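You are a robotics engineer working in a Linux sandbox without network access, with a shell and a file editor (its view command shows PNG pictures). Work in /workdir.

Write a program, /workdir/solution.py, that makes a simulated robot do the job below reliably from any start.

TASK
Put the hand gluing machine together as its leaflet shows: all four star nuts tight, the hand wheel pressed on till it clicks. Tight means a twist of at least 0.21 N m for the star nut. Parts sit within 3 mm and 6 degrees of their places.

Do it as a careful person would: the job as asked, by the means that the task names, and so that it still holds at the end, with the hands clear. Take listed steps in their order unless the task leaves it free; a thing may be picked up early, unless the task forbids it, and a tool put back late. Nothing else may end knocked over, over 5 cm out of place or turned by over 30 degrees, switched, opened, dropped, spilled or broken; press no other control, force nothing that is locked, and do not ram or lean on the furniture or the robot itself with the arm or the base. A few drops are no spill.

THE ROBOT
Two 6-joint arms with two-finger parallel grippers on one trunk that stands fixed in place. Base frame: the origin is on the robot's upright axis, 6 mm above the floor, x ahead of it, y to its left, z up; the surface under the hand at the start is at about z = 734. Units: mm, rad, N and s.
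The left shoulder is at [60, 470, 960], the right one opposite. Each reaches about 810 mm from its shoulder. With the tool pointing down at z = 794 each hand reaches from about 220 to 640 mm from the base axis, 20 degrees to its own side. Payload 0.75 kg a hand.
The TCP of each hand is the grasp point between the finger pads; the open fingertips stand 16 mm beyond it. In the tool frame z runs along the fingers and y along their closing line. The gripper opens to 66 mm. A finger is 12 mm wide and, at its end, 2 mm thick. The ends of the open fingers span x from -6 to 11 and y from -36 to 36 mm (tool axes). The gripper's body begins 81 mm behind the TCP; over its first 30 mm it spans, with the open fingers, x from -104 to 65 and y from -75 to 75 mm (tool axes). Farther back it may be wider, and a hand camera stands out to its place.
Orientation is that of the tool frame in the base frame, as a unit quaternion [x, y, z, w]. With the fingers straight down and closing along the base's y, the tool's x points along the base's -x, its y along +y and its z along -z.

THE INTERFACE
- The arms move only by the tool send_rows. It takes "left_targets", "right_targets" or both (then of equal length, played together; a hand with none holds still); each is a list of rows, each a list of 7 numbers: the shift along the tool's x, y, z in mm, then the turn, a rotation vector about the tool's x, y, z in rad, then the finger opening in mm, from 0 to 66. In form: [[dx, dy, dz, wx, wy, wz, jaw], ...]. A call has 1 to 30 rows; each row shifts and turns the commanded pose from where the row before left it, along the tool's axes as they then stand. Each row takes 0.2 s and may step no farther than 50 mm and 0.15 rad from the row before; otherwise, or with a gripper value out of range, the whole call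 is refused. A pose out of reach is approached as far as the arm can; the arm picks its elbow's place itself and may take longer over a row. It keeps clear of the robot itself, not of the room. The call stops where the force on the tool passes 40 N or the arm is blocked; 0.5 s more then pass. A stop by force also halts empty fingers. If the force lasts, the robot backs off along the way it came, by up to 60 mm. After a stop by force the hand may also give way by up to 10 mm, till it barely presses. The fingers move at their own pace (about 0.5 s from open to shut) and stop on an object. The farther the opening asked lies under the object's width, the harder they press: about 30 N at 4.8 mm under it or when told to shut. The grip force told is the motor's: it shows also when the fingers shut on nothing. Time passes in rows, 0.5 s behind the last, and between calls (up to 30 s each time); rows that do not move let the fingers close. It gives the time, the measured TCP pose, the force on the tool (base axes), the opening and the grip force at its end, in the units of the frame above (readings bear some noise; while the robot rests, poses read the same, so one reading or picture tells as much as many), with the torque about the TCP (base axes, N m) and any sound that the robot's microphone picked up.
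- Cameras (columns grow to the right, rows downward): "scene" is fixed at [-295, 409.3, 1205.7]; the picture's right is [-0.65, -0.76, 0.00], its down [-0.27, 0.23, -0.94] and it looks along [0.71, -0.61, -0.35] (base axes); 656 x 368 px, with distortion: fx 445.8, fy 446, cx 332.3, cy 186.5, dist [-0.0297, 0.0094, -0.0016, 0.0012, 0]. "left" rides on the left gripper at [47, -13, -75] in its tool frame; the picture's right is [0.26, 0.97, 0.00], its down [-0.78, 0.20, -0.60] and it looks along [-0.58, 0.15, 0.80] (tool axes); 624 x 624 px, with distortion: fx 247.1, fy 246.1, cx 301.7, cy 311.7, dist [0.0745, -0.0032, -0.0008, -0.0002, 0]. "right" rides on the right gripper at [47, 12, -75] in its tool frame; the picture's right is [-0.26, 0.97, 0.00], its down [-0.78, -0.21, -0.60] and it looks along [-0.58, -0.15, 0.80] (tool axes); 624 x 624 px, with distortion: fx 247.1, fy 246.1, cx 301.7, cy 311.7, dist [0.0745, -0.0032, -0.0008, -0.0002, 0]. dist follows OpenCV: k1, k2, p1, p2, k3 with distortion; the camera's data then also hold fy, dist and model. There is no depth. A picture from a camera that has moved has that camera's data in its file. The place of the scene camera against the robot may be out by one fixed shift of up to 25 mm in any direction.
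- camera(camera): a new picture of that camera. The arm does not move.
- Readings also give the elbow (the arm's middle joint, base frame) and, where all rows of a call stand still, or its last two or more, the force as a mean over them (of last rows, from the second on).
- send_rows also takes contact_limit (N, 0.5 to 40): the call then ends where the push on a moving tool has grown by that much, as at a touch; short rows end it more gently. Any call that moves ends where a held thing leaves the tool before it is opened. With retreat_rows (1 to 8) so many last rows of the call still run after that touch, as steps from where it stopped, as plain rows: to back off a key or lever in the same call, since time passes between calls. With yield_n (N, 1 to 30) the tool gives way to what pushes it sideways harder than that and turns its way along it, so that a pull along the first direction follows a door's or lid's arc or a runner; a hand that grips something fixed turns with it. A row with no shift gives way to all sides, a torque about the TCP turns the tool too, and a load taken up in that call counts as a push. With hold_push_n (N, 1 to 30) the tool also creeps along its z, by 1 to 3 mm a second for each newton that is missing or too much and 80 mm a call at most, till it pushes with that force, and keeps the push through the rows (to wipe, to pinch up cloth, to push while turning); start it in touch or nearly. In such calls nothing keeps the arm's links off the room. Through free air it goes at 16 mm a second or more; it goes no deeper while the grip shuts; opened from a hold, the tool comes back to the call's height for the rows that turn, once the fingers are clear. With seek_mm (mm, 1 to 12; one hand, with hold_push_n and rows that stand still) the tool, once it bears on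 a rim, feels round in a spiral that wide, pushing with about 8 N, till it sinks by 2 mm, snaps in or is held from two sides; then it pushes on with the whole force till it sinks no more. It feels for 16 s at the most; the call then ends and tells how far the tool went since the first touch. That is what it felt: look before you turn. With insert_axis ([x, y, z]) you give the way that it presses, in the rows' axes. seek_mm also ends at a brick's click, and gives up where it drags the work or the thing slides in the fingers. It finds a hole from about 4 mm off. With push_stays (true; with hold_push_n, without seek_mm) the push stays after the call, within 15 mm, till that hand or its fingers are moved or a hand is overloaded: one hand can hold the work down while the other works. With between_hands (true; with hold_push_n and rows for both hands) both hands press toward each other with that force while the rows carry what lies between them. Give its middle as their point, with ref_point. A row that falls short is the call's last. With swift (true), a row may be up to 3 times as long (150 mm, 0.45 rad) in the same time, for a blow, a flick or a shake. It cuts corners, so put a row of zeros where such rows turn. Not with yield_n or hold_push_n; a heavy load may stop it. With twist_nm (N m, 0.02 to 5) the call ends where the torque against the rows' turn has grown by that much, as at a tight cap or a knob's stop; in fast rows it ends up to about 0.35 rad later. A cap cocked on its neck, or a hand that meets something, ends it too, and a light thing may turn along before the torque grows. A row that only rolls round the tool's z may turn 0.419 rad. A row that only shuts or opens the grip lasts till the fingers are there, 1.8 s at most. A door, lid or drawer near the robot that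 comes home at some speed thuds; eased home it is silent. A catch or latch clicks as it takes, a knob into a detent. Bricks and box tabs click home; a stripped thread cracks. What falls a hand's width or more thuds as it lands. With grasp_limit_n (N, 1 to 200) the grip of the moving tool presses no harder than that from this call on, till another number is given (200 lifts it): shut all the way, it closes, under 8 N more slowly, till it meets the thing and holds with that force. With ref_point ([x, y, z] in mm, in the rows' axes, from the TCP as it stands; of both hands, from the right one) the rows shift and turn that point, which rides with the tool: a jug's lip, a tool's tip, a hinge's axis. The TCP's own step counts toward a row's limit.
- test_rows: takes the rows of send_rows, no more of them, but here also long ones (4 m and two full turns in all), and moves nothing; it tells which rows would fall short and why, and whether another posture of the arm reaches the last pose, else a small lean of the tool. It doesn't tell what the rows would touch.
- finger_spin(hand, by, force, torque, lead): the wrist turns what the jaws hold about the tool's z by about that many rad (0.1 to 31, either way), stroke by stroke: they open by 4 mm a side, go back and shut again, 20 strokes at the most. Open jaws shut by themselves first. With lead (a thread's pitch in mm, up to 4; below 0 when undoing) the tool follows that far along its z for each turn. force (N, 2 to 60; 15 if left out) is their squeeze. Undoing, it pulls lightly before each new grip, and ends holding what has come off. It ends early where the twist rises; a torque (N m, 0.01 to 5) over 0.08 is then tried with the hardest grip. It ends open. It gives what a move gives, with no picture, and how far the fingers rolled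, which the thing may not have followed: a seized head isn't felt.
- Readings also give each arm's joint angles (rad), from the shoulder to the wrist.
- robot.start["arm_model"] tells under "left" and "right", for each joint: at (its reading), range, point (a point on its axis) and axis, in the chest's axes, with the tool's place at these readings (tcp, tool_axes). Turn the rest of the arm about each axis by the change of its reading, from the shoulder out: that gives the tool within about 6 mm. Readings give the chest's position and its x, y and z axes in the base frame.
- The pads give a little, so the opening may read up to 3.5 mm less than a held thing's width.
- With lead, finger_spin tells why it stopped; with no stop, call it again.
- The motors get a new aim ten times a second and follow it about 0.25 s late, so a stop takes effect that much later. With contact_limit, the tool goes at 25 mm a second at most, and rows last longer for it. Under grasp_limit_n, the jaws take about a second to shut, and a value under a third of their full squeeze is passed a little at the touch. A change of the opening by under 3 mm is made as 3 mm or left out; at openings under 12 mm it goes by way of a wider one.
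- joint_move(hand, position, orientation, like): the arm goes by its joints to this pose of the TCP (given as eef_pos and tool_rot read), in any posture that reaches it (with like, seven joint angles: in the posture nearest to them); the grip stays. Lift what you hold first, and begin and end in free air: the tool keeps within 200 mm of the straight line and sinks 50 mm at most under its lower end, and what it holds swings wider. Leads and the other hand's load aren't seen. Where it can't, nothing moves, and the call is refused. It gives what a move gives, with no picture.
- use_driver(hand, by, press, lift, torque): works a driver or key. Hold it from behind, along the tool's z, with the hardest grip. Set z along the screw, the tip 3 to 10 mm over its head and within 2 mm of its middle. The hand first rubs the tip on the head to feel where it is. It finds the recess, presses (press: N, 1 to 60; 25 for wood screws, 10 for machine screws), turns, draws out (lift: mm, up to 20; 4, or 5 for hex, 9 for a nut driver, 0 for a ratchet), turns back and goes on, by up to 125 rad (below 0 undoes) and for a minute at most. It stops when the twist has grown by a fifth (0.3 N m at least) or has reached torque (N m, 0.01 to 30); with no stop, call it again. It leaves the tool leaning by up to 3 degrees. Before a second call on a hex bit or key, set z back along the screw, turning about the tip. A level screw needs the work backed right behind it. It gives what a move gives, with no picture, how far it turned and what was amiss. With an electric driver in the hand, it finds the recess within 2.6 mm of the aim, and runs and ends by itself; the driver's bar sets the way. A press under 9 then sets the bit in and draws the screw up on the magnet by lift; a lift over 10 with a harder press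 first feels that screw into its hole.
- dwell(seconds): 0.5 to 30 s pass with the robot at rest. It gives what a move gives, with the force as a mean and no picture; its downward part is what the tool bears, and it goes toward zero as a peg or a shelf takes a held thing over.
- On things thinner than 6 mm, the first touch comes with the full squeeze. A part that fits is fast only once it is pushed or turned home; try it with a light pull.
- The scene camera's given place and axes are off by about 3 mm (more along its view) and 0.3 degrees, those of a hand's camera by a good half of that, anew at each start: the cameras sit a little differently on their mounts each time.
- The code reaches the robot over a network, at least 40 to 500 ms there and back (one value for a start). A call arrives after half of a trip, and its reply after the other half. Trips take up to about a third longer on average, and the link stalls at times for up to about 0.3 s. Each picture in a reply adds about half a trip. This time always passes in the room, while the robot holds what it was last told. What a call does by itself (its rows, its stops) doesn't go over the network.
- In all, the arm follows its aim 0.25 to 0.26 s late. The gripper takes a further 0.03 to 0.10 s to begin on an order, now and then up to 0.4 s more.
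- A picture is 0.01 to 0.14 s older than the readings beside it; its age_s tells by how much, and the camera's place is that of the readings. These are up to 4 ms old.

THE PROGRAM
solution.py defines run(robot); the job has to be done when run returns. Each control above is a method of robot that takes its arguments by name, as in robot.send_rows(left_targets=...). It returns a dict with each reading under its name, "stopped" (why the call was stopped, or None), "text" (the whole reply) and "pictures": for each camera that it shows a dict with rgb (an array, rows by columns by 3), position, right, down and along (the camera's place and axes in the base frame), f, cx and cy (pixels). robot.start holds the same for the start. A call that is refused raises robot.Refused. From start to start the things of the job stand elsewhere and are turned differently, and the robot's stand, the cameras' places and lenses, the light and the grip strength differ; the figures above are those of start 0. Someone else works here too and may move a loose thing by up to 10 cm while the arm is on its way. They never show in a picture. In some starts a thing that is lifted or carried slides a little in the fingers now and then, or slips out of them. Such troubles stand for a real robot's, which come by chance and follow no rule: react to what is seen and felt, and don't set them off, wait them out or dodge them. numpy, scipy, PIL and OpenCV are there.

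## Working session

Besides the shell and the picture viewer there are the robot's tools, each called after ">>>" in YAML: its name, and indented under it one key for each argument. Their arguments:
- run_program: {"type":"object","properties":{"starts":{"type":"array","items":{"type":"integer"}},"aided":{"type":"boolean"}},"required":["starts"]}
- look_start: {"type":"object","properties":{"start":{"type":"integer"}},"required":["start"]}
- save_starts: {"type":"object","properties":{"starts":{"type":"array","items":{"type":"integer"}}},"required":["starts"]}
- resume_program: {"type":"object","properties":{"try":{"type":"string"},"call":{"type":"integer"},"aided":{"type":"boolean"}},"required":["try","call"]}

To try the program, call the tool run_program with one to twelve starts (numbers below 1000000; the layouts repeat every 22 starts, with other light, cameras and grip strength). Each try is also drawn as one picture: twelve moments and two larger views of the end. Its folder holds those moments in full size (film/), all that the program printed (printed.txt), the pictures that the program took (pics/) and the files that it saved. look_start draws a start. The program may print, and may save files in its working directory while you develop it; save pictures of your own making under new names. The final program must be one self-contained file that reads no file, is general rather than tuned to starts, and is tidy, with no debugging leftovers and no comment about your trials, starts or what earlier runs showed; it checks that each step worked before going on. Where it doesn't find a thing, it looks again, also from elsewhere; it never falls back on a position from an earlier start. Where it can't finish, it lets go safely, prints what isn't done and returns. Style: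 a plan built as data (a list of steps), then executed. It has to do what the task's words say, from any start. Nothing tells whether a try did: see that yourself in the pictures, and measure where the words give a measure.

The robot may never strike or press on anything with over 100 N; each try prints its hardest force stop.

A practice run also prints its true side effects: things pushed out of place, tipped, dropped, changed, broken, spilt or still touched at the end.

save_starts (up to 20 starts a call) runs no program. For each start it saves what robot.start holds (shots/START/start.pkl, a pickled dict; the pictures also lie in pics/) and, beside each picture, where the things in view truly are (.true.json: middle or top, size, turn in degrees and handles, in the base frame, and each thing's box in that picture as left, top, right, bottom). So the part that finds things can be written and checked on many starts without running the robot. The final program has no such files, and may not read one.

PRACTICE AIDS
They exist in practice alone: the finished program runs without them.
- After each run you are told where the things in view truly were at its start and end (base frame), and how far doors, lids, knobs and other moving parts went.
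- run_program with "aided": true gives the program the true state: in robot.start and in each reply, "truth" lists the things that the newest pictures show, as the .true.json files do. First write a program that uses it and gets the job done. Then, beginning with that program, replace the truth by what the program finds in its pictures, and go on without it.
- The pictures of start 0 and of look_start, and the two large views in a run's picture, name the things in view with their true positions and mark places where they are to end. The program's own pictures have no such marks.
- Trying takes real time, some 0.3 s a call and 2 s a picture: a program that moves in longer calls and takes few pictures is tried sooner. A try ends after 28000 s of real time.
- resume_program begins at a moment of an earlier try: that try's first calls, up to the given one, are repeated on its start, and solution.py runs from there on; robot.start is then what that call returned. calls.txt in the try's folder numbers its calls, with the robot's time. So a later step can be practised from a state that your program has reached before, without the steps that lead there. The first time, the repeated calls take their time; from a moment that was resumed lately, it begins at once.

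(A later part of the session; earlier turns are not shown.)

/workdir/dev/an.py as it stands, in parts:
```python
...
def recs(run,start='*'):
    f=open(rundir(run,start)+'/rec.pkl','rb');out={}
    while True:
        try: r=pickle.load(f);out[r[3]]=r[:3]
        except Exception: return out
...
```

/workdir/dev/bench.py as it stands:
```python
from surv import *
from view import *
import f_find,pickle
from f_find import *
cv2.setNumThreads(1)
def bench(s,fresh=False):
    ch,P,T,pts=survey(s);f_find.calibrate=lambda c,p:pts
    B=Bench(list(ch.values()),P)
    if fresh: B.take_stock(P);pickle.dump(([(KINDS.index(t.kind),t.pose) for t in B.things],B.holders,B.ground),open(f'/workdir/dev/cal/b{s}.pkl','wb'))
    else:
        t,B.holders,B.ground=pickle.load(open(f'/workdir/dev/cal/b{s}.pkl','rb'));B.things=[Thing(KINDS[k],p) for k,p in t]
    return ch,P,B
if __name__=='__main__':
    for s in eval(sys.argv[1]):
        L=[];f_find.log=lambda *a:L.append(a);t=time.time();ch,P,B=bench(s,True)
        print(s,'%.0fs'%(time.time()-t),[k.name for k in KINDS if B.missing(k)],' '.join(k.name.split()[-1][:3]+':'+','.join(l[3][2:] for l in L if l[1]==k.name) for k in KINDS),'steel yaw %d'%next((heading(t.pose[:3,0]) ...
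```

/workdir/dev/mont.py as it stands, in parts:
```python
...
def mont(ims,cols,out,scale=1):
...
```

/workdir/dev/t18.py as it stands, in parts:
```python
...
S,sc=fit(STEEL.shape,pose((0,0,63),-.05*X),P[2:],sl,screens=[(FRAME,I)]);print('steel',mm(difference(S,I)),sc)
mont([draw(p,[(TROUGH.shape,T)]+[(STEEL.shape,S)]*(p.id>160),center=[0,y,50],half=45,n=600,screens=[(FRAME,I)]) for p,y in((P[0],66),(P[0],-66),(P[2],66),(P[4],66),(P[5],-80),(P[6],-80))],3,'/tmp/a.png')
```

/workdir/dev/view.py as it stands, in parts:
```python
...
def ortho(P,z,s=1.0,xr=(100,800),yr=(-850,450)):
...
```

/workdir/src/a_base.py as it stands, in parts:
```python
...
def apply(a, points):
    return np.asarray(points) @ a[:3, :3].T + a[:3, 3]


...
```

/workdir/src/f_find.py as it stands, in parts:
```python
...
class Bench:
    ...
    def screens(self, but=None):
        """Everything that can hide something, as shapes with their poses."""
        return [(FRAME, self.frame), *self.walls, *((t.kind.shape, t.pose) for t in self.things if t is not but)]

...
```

```bash
cd /workdir; ls; ls runs; ls runs/017_start2; ls start0/pics; ls dev dev/cal | head -100; cat dev/view.py dev/surv.py dev/truths.py
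```

```text
dev
old
pics
runs
shots
solution.py
src
start0
003_start1
004_start0
005_start0
006_start2
007_start2
008_start2
009_start2
010_start2
011_start18
011_start2
012_start0
012_start1
012_start10
012_start3
012_start4
012_start5
012_start6
012_start7
012_start8
012_start9
013_start11
013_start12
013_start13
013_start14
013_start15
013_start16
013_start17
013_start19
013_start20
013_start21
014_start2
014_start5
015_start2
016_start2
017_start0
017_start10
017_start14
017_start2
017_start7
017_start9
018_start2
019_start2
calls.txt
dbg
film
film.png
log.txt
pics
pk
printed.txt
rec.pkl
snap
solution.py
000_left.json
000_left.png
000_right.json
000_right.png
000_scene.json
000_scene.png
dev:
__pycache__
an.py
bench.py
cal
cal2.pkl
cal2.py
cam.py
design.py
det.py
devrun.py
frame2.pkl
gt.py
kfit.py
lagfit.py
leaflet.png
lib0.py
m.py
m1.py
m2.py
mfit.py
mont.py
ortho.py
plat.py
poses2_0.pkl
poses2_1.pkl
poses2_2.pkl
poses2_4.pkl
poses2_7.pkl
rec.py
s2.pkl
sfm.py
sheet.py
sub.py
surv.py
t1.py
t10.py
t11.py
t12.py
t13.py
t14.py
t15.py
t16.py
t17.py
t18.py
t2.py
t3.py
t4.py
t5.py
t6.py
t7.py
t8.py
t9.py
tcal.py
tcal2.py
truths.py
tservo.py
view.py

dev/cal:
0.pkl
1.pkl
10.pkl
11.pkl
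12.pkl
13.pkl
14.pkl
15.pkl
16.pkl
17.pkl
18.pkl
19.pkl
2.pkl
20.pkl
21.pkl
3.pkl
4.pkl
5.pkl
6.pkl
7.pkl
8.pkl
9.pkl
b0.pkl
b1.pkl
b10.pkl
b11.pkl
b12.pkl
b13.pkl
b14.pkl
b15.pkl
b16.pkl
b17.pkl
b18.pkl
b19.pkl
b2.pkl
b20.pkl
b21.pkl
b3.pkl
b4.pkl
b5.pkl
import sys;sys.path[:0]=['/workdir/src','/workdir/dev']
from e_models import *
from mont import mont
np.set_printoptions(suppress=True,precision=1,linewidth=220)
def plane(p,F,o,a,b,ra,rb,s,grid=10,gamma=1):
    A,B=np.meshgrid(np.arange(ra[0],ra[1],s),np.arange(rb[1],rb[0],-s));W=apply(F,np.array(o)+A[...,None]*np.array(a)+B[...,None]*np.array(b))
    im=cv2.remap(p.rgb[...,::-1],p.project(W).astype('f4'),None,cv2.INTER_CUBIC);im=(255*(im/255)**gamma).astype('u1')
    if grid:
        ov=im.copy()
        for v in range(-1000,1000,grid):
            x=int(round((v-ra[0])/s));y=int(round((rb[1]-v)/s))
            cv2.line(ov,(x,0),(x,9999),(255,255,0));cv2.line(ov,(0,y),(9999,y),(255,255,0))
        im=cv2.addWeighted(im,.75,ov,.25,0)
        for v in range(-1000,1000,grid*(2 if grid/s<36 else 1)):
            cv2.putText(im,str(v),(int((v-ra[0])/s)-8,12),0,.4,(0,0,255));cv2.putText(im,str(v),(0,int((rb[1]-v)/s)+4),0,.4,(0,0,255))
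    return im
def draw(p,things,center=None,half=None,n=600,gamma=.75,screens=(),label=None):
    C=p.eye
    if center is None: c=apply(things[0][1],things[0][0].middle)
    else: c=np.array(center,float)
    half=half or things[0][0].radius*1.25
    d=unit(c-C);a=unit(np.cross(d,Z));b=np.cross(a,d)
    im=plane(p,np.eye(4),c,a,b,(-half,half),(-half,half),2*half/n,0,gamma)[:n,:n].copy()
    for sh,pl in things:
        pt,al,out,_=sh.outline(apply(inv(pl),C));ok=in_sight(p,apply(pl,pt+.6*out),list(things)+list(screens));W=apply(pl,pt[ok])-C
        W=W*(norm(c-C)/(W@d))[:,None]
        for x,y in zip((W@a+half)*n/2/half,(half-W@b)*n/2/half):
            if abs(x)<9999 and abs(y)<9999: cv2.circle(im,(int(x*16),int(y*16)),12,(255,0,255),-1,cv2.LINE_AA,4)
    cv2.putText(im,str(getattr(p,'id','') if label is None else label),(0,14),0,.5,(0,255,255));return im
def overlay(p,things):
    im=p.rgb[...,::-1].copy()
    for sh,pl in things:
        pt,al,out,_=sh.outline(apply(inv(pl),p.eye));ok=in_sight(p,apply(pl,pt+.6*out),[(sh,pl)])
        for x,y in p.project(apply(pl,pt[ok])): im[int(y+.5),int(x+.5)]=(255,0,255)
    cv2.putText(im,str(getattr(p,'id','')),(0,14),0,.5,(0,255,255));return im
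def ortho(P,z,s=1.0,xr=(100,800),yr=(-850,450)):
    "median plan view; robot at the bottom"
    B,A=np.meshgrid(np.arange(yr[1],yr[0],-s),np.arange(xr[1],xr[0],-s));W=np.dstack([A,B,0*A+z]);ims=[];ws=[]
    for p in P:
        px=p.project(W);m=sample(free_view(p,6),px)>0;d=p.eye-W;w=m*(d[...,2]/norm(d))**6
        ims.append(sample(p.rgb,px));ws.append(w.astype('f4'))
    ws=np.array(ws);im=sum(i*w[...,None] for i,w in zip(ims,ws))/(ws.sum(0)[...,None]+1e-9)
    return np.ascontiguousarray(im[...,::-1].astype('u1'))
import sys,glob,time;sys.path[:0]=['/workdir/src']
from d_calib import *
from rec import *
from mont import mont
np.set_printoptions(suppress=True,precision=1,linewidth=220)
def raw(s):
    R=records(11 if s in(2,18) else 12 if s<11 else 13,s);st=R[0][2]
    ch={h:Chain(st,h) for h in('left','right')};P=[];T={}
    for n,k,r,t in R:
        if n=='camera':
            h=k['camera'];c=ch[h];d=r['pictures'][h];P.append(Picture(d,c,c.inverse(read_camera(d)@inv(c.mount))[0],66));P[-1].id=len(P)-1;P[-1].read=last
            for x in r['truth']:T[tuple(x['centre'])]=x
        else:last=r
    return ch,P,list(T.values())
def survey(s):
    ch,P,T=raw(s);e,pts=pickle.load(open(f'/workdir/dev/cal/{s}.pkl','rb'))
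    for c,x in zip(ch.values(),e):c.correct(x)
    for p in P:p.place()
    return ch,P,T,pts
if __name__=='__main__':
    m=np.r_[[1e3]*6,1,1,1,[1e3]*3,1,1,1,[1e3]*3]
    for s in eval(sys.argv[1]):
        ch,P,T=raw(s);t=time.time();pts=calibrate(list(ch.values()),P)
        pickle.dump(([c.errors for c in ch.values()],pts),open(f'/workdir/dev/cal/{s}.pkl','wb'))
        n,med,cnt=calibrate.info
        print(s,'%.0fs'%(time.time()-t),n,'%.2f'%med,np.sort(cnt)[:4],' '.join('%.1f'%v for v in ch['left'].errors*m),'|',' '.join('%.1f'%v for v in ch['right'].errors*m))
import json,glob,collections
T={}
for s in list(range(24))+[44]:
    d={}
    for f in glob.glob(f'shots/{s}/pics/*.true.json'):
        for t in json.load(open(f))['things']:
            d[(t['name'],tuple(t.get('centre',t.get('top',[0]))))]=t
    T[s]=list(d.values())
if __name__=='__main__':
    by=collections.defaultdict(list)
    for s,ts in T.items():
        for t in ts: by[t['name']].append((s,t))
    for n,l in by.items():
        print(n,len(l),set(tuple(t['size']) for s,t in l), set(k for s,t in l for k in t))
        print('  ',' '.join(f"{s}:({t['centre'][0]:.0f},{t['centre'][1]:.0f},{t['centre'][2]:.0f};{t['yaw']:.0f})" for s,t in l if len(l)<30 or s<4))
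        import numpy as np
        a=np.array([t['centre']+[t['yaw']] for s,t in l]); print('   range',a.min(0),a.max(0))
```

View /workdir/start0/pics/000_scene.png

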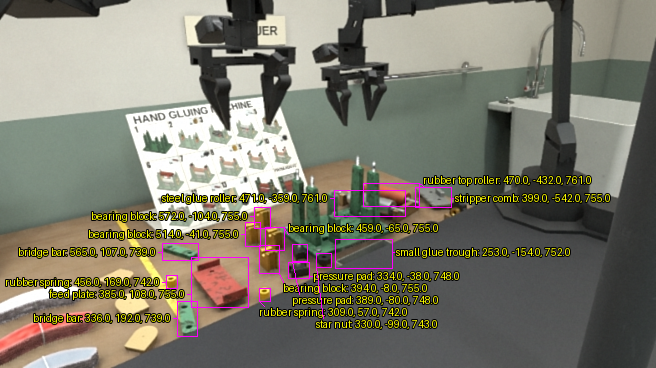

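View /workdir/dev/leaflet.png

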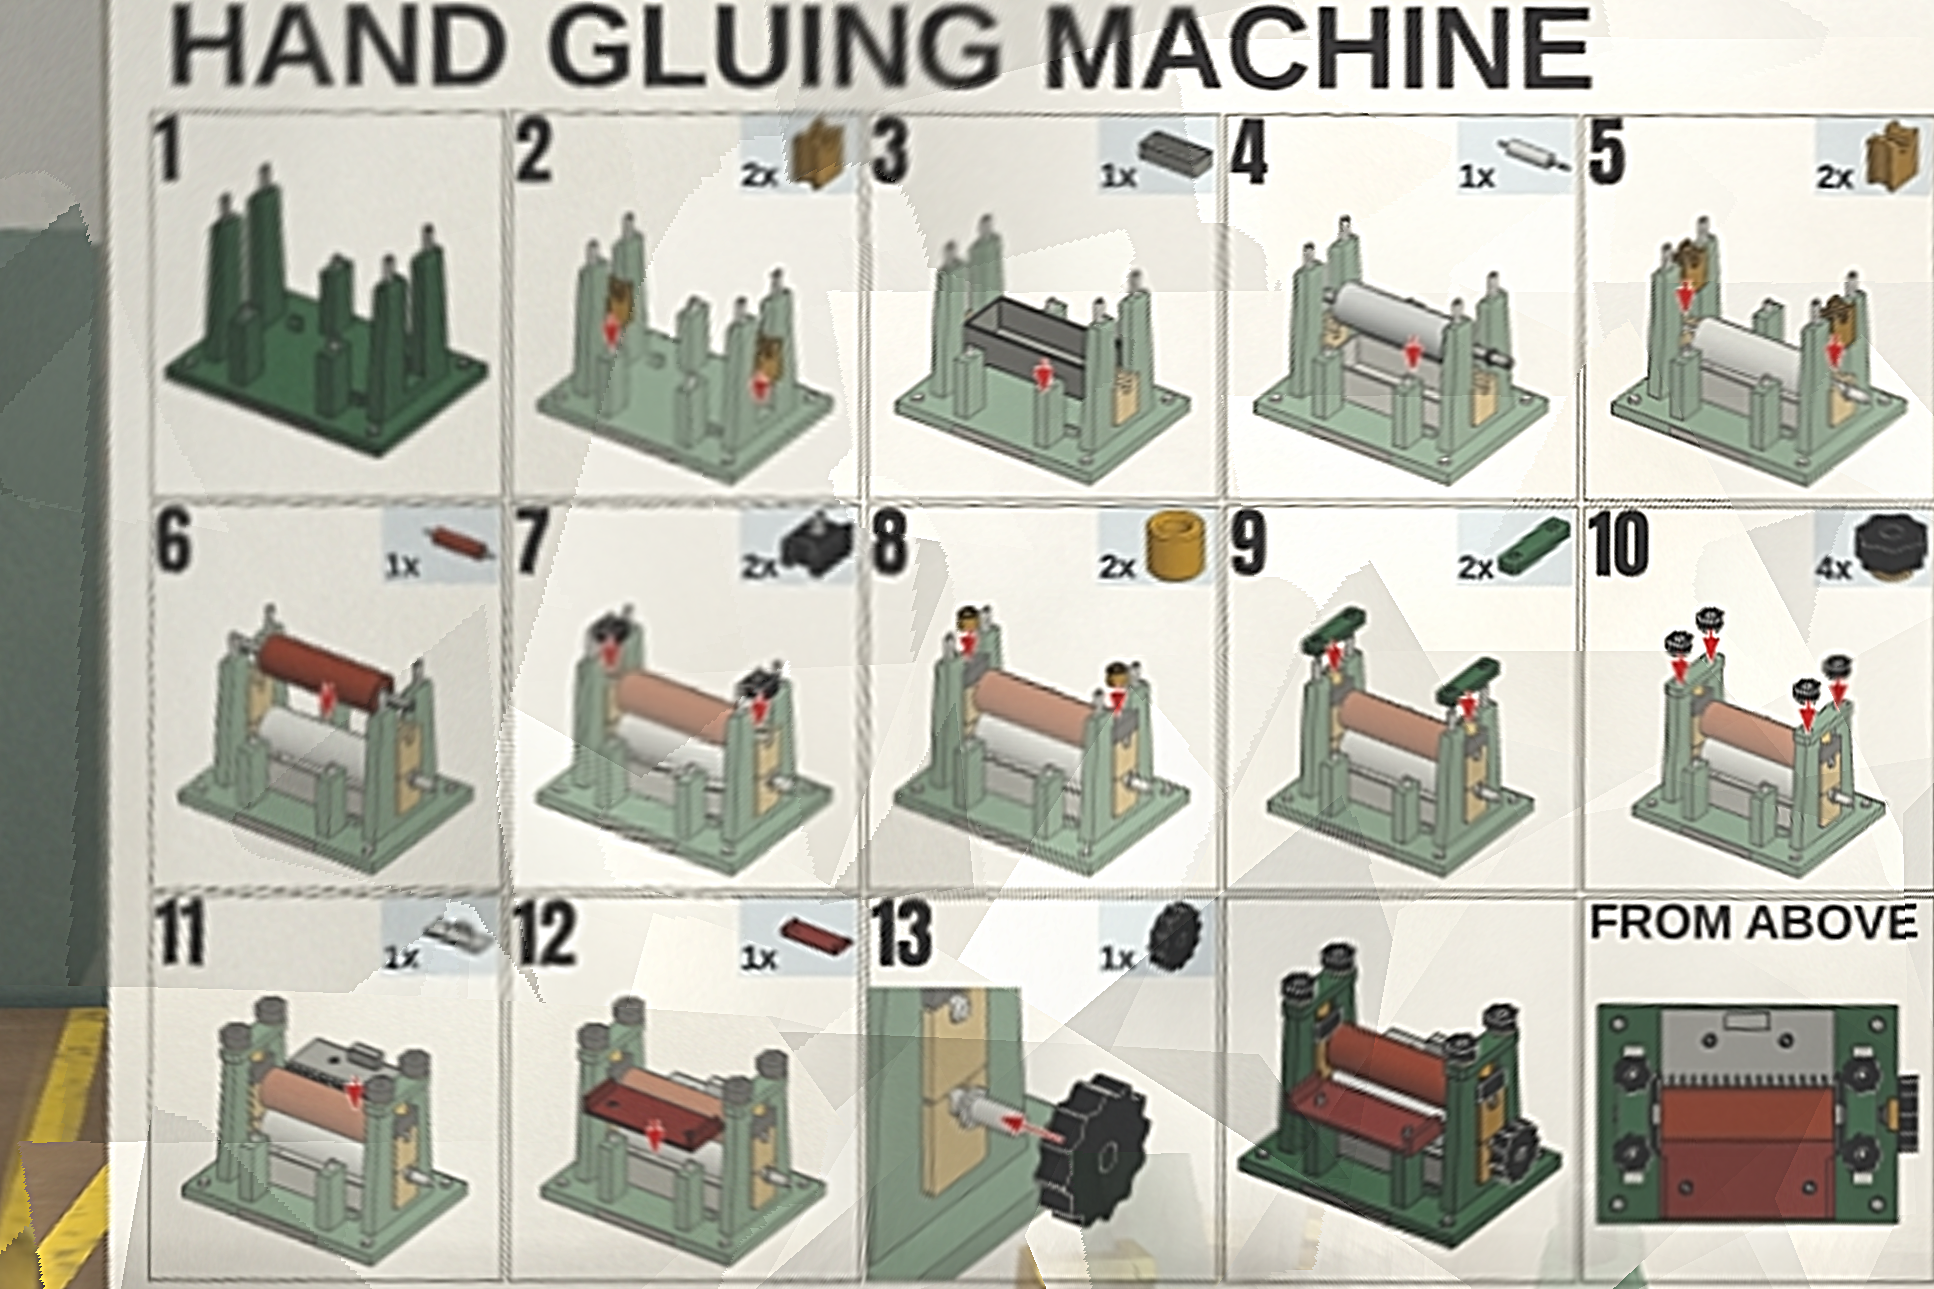

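```bash
cd /workdir; grep -v '      >' runs/019_start2/log.txt | cut -c1-220 | head -120
```

```text
 528 [[   0.    -1.    -0.    -0. ]
 [  -0.9    0.     0.3 -119. ]
 [  -0.3    0.    -0.9   71.6]
 [   0.     0.     0.     1. ]]
 531    measure hand wheel [-0.4 -0.1 -0.4  0.5 -1.   1.3] 0.69
 533    measure hand wheel [ 0.1  0.   0.3  0.7 -1.4 -0.7] 0.78
 533     settle [ -2.1  -0.4  -0.3   9.5 -27.3 -10.3]
 534     settle [  0.7  -0.2   1.4   8.1 -19.4  -8.4]
 535     settle [-0.6  0.6 -2.1  0.8  3.8  1.7]
 536     settle [ 0.   0.3 -0.3  0.6  5.1  6.3]
 537    gripped 55.0 55.4 [ 0.1  0.2 -0.4  0.4  0.2  0.2]
 539    in hand [ 0.   0.  -0.3  0.5  0.1 -0.1] 0.89
 542    in hand [ 0.1 -0.  -0.1  0.1  0.   0.1] 0.85
 542    frame [-0.  -0.8  1.2  0.  -0.1  0.1] 0.76
 546    in hand [ 0.  -0.  -0.   0.1 -0.  -0. ] 0.81
 546    frame [ 0.   0.1 -0.6  0.1  0.  -0. ] 0.73
 546     settle [ 1.4  0.6  1.1 -0.   0.4  1.3]
 547     settle [ 1.2 -0.6  0.9 -1.8  0.9  2. ]
 548     settle [ 0.1 -0.5 -0.  -0.9  6.7  2.2]
 549 h 20 1.7282926519570896 [ -0.6 -21.7   0.    0.   -0.2  -0.2] [0.06, 0.06, 0.05]
 550 h 16 0.5990741242502647 [  1.  -16.6   1.6  -0.2  -0.4   0.3] [-0.04, -0.07, -0.02]
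 551 h 12 0.039362292049146895 [ -0.1 -12.1   1.   -0.2   0.1  -0.2] [-0.05, 0.02, 0.02]
 552 h 8 0.007033212757900749 [-0.4 -8.   0.3  0.2  0.2 -0. ] [0.0, 0.04, 0.04]
 553    in hand [ 0.   0.  -0.  -0.1  0.  -0.1] 0.80
 554 h 4 -1.3045165147395548 [ 0.8 -2.7  0.2  0.  -0.2  0.2] [0.07, 0.11, 0.03]
 555 h 0 0.893185695393575 [ 0.1 -0.9 -0.1  0.   0.1 -0. ] [0.04, 0.1, 0.1]
 556 h -4 3.7793591920423446 [ 0.   0.2 -0.4 -0.1  0.2 -0.3] [0.06, 0.12, 0.05]
 557 h -8 7.030429399332614 [ 1.   0.9 -0.1 -0.2 -0.1 -0.2] [0.03, 0.18, 0.16]
 558    in hand [-0.  -0.   0.   0.1 -0.   0. ] 0.79
 559 h -12 10.760381835832936 [ 1.4  1.   0.  -0.7 -0.1 -0.4] [0.08, 0.18, 0.17]
 560 h -17 15.609869202782175 [ 1.5  1.  -0.2 -1.  -0.1 -0.5] [0.04, 0.22, 0.2]
 561 h -22 20.451601722406544 [ 1.7  1.1 -0.2 -1.1 -0.  -0.8] [-0.11, 0.3, 0.21]
 562    in hand [ 0.   0.  -0.1 -0.  -1.2 -0.1] 0.81
 563 h -28 24.55639278725815 [ 1.6  2.9 -0.4 -1.4  0.1 -0.4] [-0.12, 0.38, 0.23]
 564    in hand [ 0.7 -0.  -1.1 -0.1 -1.3 -0.5] 0.78
 568    frame [ 0.2  0.3 -0.8 -0.1  0.1 -0.1] 0.72
 568    SEAT hand wheel [ 0.8  1.3  1.3  0.1 -0.2  0.3] 0.72
 571    measure star nut [ 0.1  0.4  0.4 -0.   0.   0.5] 0.87
 573    measure star nut [ 0.  -0.1 -0.1 -0.  -0.  -0.1] 0.87
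 573     settle [-2.   0.5  0.3 -4.  -0.3  4.8]
 574     settle [ 0.4 -0.   1.5  0.6 -7.5 -2.6]
 575     settle [-1.2 -1.1 -2.9 -3.5  2.2 -5.5]
 576     settle [ 0.7 -0.3 -0.2  1.  -2.5  3.9]
 577    gripped 28.8 29 [ 0.7  0.3 -0.2  0.1  0.1  0.2]
 579    in hand [-0.2 -0.  -0.3  0.  -0.1 -0. ] 0.84
 582    in hand [-0.   0.  -0.1  0.  -0.  -0. ] 0.89
 582    frame [ 0.  -0.3 -0.8  0.1 -0.   0. ] 0.79
 586    in hand [-0.   0.   0.1 -0.  -0.  -0. ] 0.84
 586    frame [ 0.2  0.   0.3  0.   0.  -0. ] 0.82
 586     settle [-0.2  1.5  0.   2.6  3.8 -1.4]
 587     settle [ 0.6  0.2  1.9  3.2 -0.3 -0. ]
 588     settle [ 0.2 -0.8  1.   2.  -4.7  3.7]
 589     settle [-0.5 -0.3 -0.1 -0.  -5.2  3.3]
 590     settle [-0.7  0.2 -0.4  5.3 -4.9  0.5]
 591     settle [ 0.2 -0.4 -1.1  6.  -7.6 -1.9]
 592     insert aim 11.4 at 13.6 [-0.   1.3 13.6  0.  -0.   0.1]
 593     insert aim 6.6 at 8.4 [-0.3  0.5  8.4  0.   0.2  0.1]
 594 turn h 8.11 [0.2 0.4] q5 2.691 lag 10.2 T [-0.08, 0.15, 0.05] w 28.5 33.3  t 897.2 done 0.81
 598 back h 5.51 [0.2 0.7] q5 -2.687 lag 0.0 T [-0.08, 0.14, 0.01] w 42.3 0.0  t 910.2 done 0.81
 599 regrip h 5.02 [-0.2  0.3] q5 -2.690 lag 3.5 T [-0.05, 0.06, 0.05] w 29.0 9.1  t 912.0 done 0.81
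 601 turn h 4.32 [0.1 0.7] q5 2.604 lag 9.7 T [0.01, 0.05, 0.03] w 28.5 8.1  t 921.2 done 6.10
 605 back h 6.74 [ 0.  -0.8] q5 -2.768 lag 0.0 T [-0.04, 0.09, -0.05] w 42.3 0.0  t 934.2 done 6.10
 606 regrip h 6.26 [-0.2  0.3] q5 -2.780 lag 9.8 T [-0.03, 0.17, 0.01] w 29.0 8.7  t 936.4 done 6.10
 608 turn h 5.32 [0.  0.4] q5 2.911 lag 15.4 T [-0.07, 0.14, 0.03] w 28.8 8.6  t 946.1 done 11.79
 612 back h 6.16 [ 0.4 -0.4] q5 -2.485 lag 0.0 T [-0.08, 0.04, 0.04] w 41.9 0.1  t 959.5 done 11.79
 613 regrip h 6.16 [0.3 0.1] q5 -2.484 lag 0.5 T [0.08, 0.06, -0.02] w 29.0 9.0  t 961.5 done 11.79
 615 turn h 4.95 [1.1 0.7] q5 2.820 lag 9.9 T [0.0, 0.09, 0.0] w 28.5 8.2  t 970.6 done 17.10
 619 back h 6.26 [ 1.4 -0.1] q5 -2.546 lag 0.0 T [0.0, -0.11, 0.01] w 41.6 0.0  t 983.6 done 17.10
 620 regrip h 6.26 [1.2 0.1] q5 -2.550 lag 4.4 T [0.1, -0.18, 0.02] w 28.5 9.2  t 985.7 done 17.10
 622 turn h 3.42 [0.4 1. ] q5 2.728 lag 15.7 T [-0.08, 0.1, 0.0] w 28.5 8.9  t 994.7 done 22.37
 626 back h 3.39 [-0.5  1.1] q5 -2.670 lag 0.0 T [-0.06, 0.04, 0.01] w 42.6 0.1  t 1007.7 done 22.37
 627 regrip h 2.72 [-0.7  0.3] q5 -2.673 lag 3.8 T [-0.09, 0.03, 0.02] w 29.2 9.2  t 1009.6 done 22.37
 629 turn h 1.73 [-0.3  0.1] q5 2.634 lag 6.2 T [-0.1, 0.06, 0.04] w 29.2 9.4  t 1018.7 done 27.68
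 633 back h 2.14 [-0.2 -0.5] q5 -2.742 lag 0.0 T [-0.02, 0.06, 0.0] w 42.3 0.0  t 1031.6 done 27.68
 634 regrip h 1.96 [-0.2  0.2] q5 -2.742 lag 3.8 T [0.05, -0.06, -0.04] w 28.1 7.9  t 1033.7 done 27.68
 636 turn h 0.98 [-0.2  0.4] q5 2.547 lag 12.8 T [0.03, 0.21, 0.02] w 28.1 8.3  t 1043.5 done 32.97
 640 back h 1.93 [-0.1 -0.1] q5 -2.826 lag 0.0 T [0.0, 0.08, -0.02] w 42.1 0.0  t 1057.0 done 32.97
 641 regrip h 1.93 [-0.1  0.2] q5 -2.838 lag 9.4 T [0.01, 0.11, 0.03] w 29.4 9.8  t 1058.8 done 32.97
 643 the right arm was stopped: stopped in row 10 (right hand): the torque grew by the amount asked; the commanded pose is now the measured one
 643 turn h 0.41 [0.2 1.6] q5 2.447 lag 0.0 T [-0.07, 0.07, -0.09] w 28.8 9.5 ['stopped in row 10 (right hand): the torque grew by the amount asked; the commanded pose is now the measured one'] t 1069.5 done 38.26
 644 hard h 0.41 [0.3 1.5] q5 2.444 lag 3.0 T [-0.1, 0.03, -0.08] w 28.3 32.3  t 1070.6 done 38.26
 645 slow h 0.41 [0.3 1.5] q5 2.444 lag 33.0 T [-0.02, 0.24, 0.17] w 28.3 31.9  t 1071.4 done 38.26
 646 slow h 0.44 [0.4 1.6] q5 2.470 lag 37.6 T [0.4, 0.11, 0.33] w 28.3 32.0  t 1072.3 done 38.26
 647 slow h 0.42 [0.3 1.5] q5 2.492 lag 47.2 T [-0.22, -0.04, 0.36] w 28.3 32.5  t 1073.1 done 38.26
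 648 slow h 0.43 [0.4 1.5] q5 2.519 lag 49.2 T [-0.01, -0.26, 0.36] w 28.3 31.9  t 1074.0 done 38.26
 649 slow h 0.51 [0.4 1.5] q5 2.546 lag 52.4 T [-0.04, -0.23, 0.43] w 28.3 32.1  t 1074.8 done 38.26
 650 slow h 0.52 [0.4 1.5] q5 2.574 lag 53.1 T [0.02, -0.1, 0.46] w 28.3 32.5  t 1075.6 done 38.26
 651 slow h 0.53 [0.4 1.5] q5 2.601 lag 57.0 T [0.01, -0.12, 0.54] w 28.3 31.6  t 1076.5 done 38.26
 652 slow h 0.51 [0.3 1.4] q5 2.629 lag 59.0 T [0.1, 0.21, 0.6] w 28.3 32.4  t 1077.3 done 38.26
 653 slow h 0.50 [0.4 1.4] q5 2.652 lag 66.7 T [0.06, 0.21, 0.62] w 28.3 32.4  t 1078.2 done 38.26
 654 slow h 0.51 [0.6 1.5] q5 2.682 lag 66.4 T [0.01, 0.23, 0.65] w 28.3 33.5  t 1079.0 done 38.26
 655 slow h 0.54 [1.1 1.7] q5 2.717 lag 61.3 T [0.01, 0.2, 0.63] w 28.5 32.5  t 1079.8 done 38.26
 656 slow h 0.54 [1.4 1.9] q5 2.748 lag 61.1 T [0.04, 0.24, 0.57] w 28.5 32.9  t 1080.8 done 38.26
 657 slow h 0.65 [2.1 2. ] q5 2.787 lag 52.1 T [-0.19, 0.05, 0.48] w 28.3 32.6  t 1081.6 done 38.26
 658 slow h 0.63 [2.1 2. ] q5 2.802 lag 66.2 T [-0.06, 0.09, 0.7] w 28.3 32.6  t 1082.5 done 38.26
 659 slow h 0.63 [2.3 2. ] q5 2.831 lag 67.8 T [-0.02, 0.18, 0.73] w 28.3 32.3  t 1083.3 done 38.26
 660 slow h 0.64 [2.4 2.1] q5 2.857 lag 72.2 T [0.14, 0.3, 0.73] w 28.3 32.7  t 1084.2 done 38.26
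 661 slow h 0.65 [2.5 1.9] q5 2.891 lag 69.5 T [0.4, -0.02, 0.79] w 28.3 33.0  t 1085.0 done 38.26
 662 slow h 0.63 [2.5 1.8] q5 2.915 lag 75.5 T [0.2, 0.35, 0.82] w 28.3 33.1  t 1085.8 done 38.26
 663 slow h 0.66 [2.5 1.8] q5 2.932 lag 88.8 T [-0.08, 0.18, 0.88] w 28.3 32.7  t 1086.7 done 38.26
 664 slow h 0.57 [2.6 1.6] q5 2.963 lag 87.2 T [-0.04, 0.04, 0.93] w 28.3 32.7  t 1087.5 done 38.26
 665 slow h 0.56 [2.6 1.6] q5 2.970 lag 110.2 T [0.03, 0.09, 0.9] w 28.3 32.6  t 1088.3 done 38.26
 666 slow h 0.56 [2.6 1.6] q5 2.973 lag 136.4 T [-0.37, -0.13, 0.79] w 28.3 33.0  t 1089.2 done 38.26
 667 slow h 0.57 [2.6 1.6] q5 2.978 lag 162.8 T [-0.44, -0.16, 0.69] w 28.3 32.9  t 1090.0 done 38.26
 668 slow h 0.57 [2.6 1.6] q5 2.980 lag 189.8 T [-0.29, -0.14, 0.68] w 28.3 32.4  t 1090.9 done 38.26
 669 slow h 0.57 [2.6 1.6] q5 2.984 lag 215.9 T [-0.25, -0.16, 0.68] w 28.3 33.2  t 1091.7 done 38.26
```

```bash
cd /workdir/dev; OMP_NUM_THREADS=1 python -c "
from an import *
R=recs(19,2)
print(R[563][2].keys()); print(R[563][2]['text']); print(R[643][2]['text'][-400:])
for r,s in((17,0),(17,9),(17,10),(17,14),(17,2),(18,2)):
    R=recs(r,s)
    print(r,s,[(n,[l for l in v[2]['text'].split('\n') if 'heard' in l or 'stopp' in l]) for n,v in R.items() if 'heard' in v[2]['text'] or v[2].get('stopped')])
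"; cat t13.py; free -m
```

```text
dict_keys(['stopped', 'text', 't', 'left_eef_pos', 'left_tool_rot', 'left_force', 'left_wrist_torque', 'left_grip_width', 'left_grasp_force', 'left_joint angles', 'left_elbow', 'right_eef_pos', 'right_tool_rot', 'right_force', 'right_wrist_torque', 'right_grip_width', 'right_grasp_force', 'right_joint angles', 'right_elbow', "right joints allow a turn about the tool's z of", 'chest position', 'chest axes', 'heard', 'truth'])
t: 859.3
left_eef_pos: [326.9, 469.0, 1046.7]
left_tool_rot: [0.008, 1.0, -0.027, -0.004]
left_force: [4.7, -0.7, 2.4]
left_wrist_torque: [-0.03, -0.14, 0.03]
left_grip_width: 34.3
left_grasp_force: 0.1
left_joint angles: [-0.037, -0.297, 0.0, 1.927, 0.052, 1.522, -0.056]
left_elbow: [29.1, 468.9, 1263.9]
right_eef_pos: [431.6, -369.3, 811.5]
right_tool_rot: [0.704, -0.692, -0.121, -0.106]
right_force: [-13.7, -26.3, 13.9]
right_wrist_torque: [-0.12, 0.38, 0.23]
right_grip_width: 55.0
right_grasp_force: 33.2
right_joint angles: [0.099, 0.387, 0.0, 1.981, 0.449, 0.817, -1.806]
right_elbow: [227.2, -452.9, 1215.1]
right joints allow a turn about the tool's z of: [4.712, -1.222]
chest position: [-0.6, -0.3, 959.9]
chest axes: [[1.0, 0.0, 0.0004], [0.0, 1.0, 0.0004], [-0.0004, -0.0004, 1.0]]
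heard: snap
ight_grasp_force: 9.5
right_joint angles: [0.36, 0.133, 0.0, 1.904, 0.03, 1.112, 2.447]
right_elbow: [151.9, -434.8, 1249.2]
right joints allow a turn about the tool's z of: [0.524, -5.411]
chest position: [-0.2, 0.0, 959.9]
chest axes: [[1.0, 0.0, 0.0], [0.0, 1.0, 0.0], [0.0, 0.0, 1.0]]
stopped in row 10 (right hand): the torque grew by the amount asked; the commanded pose is now the measured one
17 0 [(368, ['stopped in row 2 (left hand): the held thing left the tool; the commanded pose is now the measured one'])]
17 9 [(388, ['stopped in row 2 (right hand): the held thing left the tool; the commanded pose is now the measured one'])]
17 10 [(377, ['stopped in row 2 (right hand): the held thing left the tool; the commanded pose is now the measured one'])]
17 14 [(357, ['stopped in row 2 (right hand): the held thing left the tool; the commanded pose is now the measured one'])]
17 2 []
18 2 []
from bench import *
from g_plan import *
for s in eval(sys.argv[1]):
    ch,P,B=bench(s)
    while 1:
        n=len(B.things)
        for th in list(B.things):
            T=Terrain(B,th);k=th.kind;th.c=min((holds(c,T,k,[th.pose],[50*Z],11)[0][0]+grasps_of(k).handicaps).min() for c in ch.values())
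            if th.c<14:
                B.things.remove(th)
                if th.c>5:print('  rough',s,k.name,'%.0f'%th.c)
        if n==len(B.things):break
    for th in B.things:
        k=th.kind;print('hard',s,k.name,'%.0f'%th.c,apply(inv(B.frame),th.middle),"yaw %d"%(heading((inv(B.frame)@th.pose)[:3,0])/DEG),[int(norm((th.middle-c.shoulder)[:2])) for c in ch.values()])
        T=Terrain(B,th);A=np.array(list(itertools.product(range(-180,180,10),range(-40,41,5),range(-85,86,5))))
        R=th.pose[:3,:3]@rot(A[:,:1]*DEG*Z)@rot(A[:,1:2]*DEG*X)@rot(A[:,2:]*DEG*Y)@np.diag([-1.,1,-1]);tools=np.tile(np.eye(4),(len(A),1,1));tools[:,:3,:3]=R
        z={BLOCK:28,PAD:14,BAR:9,SPRING:12,NUT:14,TROUGH:30,WHEEL:10}[k];tools[:,:3,3]=apply(th.pose,z*Z)-R@[3.5,0,12]
        for h,c in ch.items():
            q,cost=ease(c,tools,B.table);ok=np.isfinite(cost);ik=c.inverse(tools)[1]>0
            cl=T.arm_clearance(c,q[ok],hand_points(66 if k in(TROUGH,WHEEL) else 38)) if ok.any() else np.zeros(0);a=A[ok][cl>=2]
            print('    ',h,'ik',ik.sum(),'ease',ok.sum(),'clear',len(a),{int(l):sorted({int((v+90)%180-90) for v in a[abs(a[:,1])==l,0]}) for l in np.unique(abs(a[:,1]))[:4]})
               total        used        free      shared  buff/cache   available
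Mem:            3984         368        3510          13         332        3616
Swap:              0           0           0
```

```bash
cd /workdir/dev; cat > lay.py <<'E'
from bench import *
from g_plan import *
ims=[]
for s in eval(sys.argv[1]):
    ch,P,B=bench(s);k=1.35;im=ortho(P,B.table+5,k,(130,780),(-850,450));im=(255*(im/255)**.8).astype('u1')
    px=lambda p:np.stack([(450-p[...,1])/k,(780-p[...,0])/k],-1).astype(np.int32)
    for sh,pl in B.screens()+B.holders:
        for so in (sh.solids if sh is FRAME else [sh.corners]): cv2.polylines(im,[cv2.convexHull(px(apply(pl,so)))],True,(255,255,0),1)
    for c in ch.values():
        for z,col in((B.table+15,(0,0,255)),(B.table+170,(255,0,255))):
            r=np.sqrt((.984*(c.upper+c.fore))**2-(z+c.hand-960)**2);cv2.circle(im,tuple(px(c.shoulder).tolist()),int(r/k),col,1)
    cv2.putText(im,str(s),(5,30),0,1,(0,0,255),2);ims.append(im)
print(c.upper,c.fore,c.hand,c.range)
mont(ims,2,'/tmp/a.png')
E
rm -f /tmp/a.png; OMP_NUM_THREADS=1 python lay.py "(1,4,6,13,15,16,18,21)"
```

```text
305.8662943182854 299.99493329054746 199.8081329676047 [[-3.1  3.1]
 [-1.8  1.2]
 [ 0.   3.1]
 [-3.1  3.1]
 [-1.8  2.2]
 [-3.1  3.1]]
```

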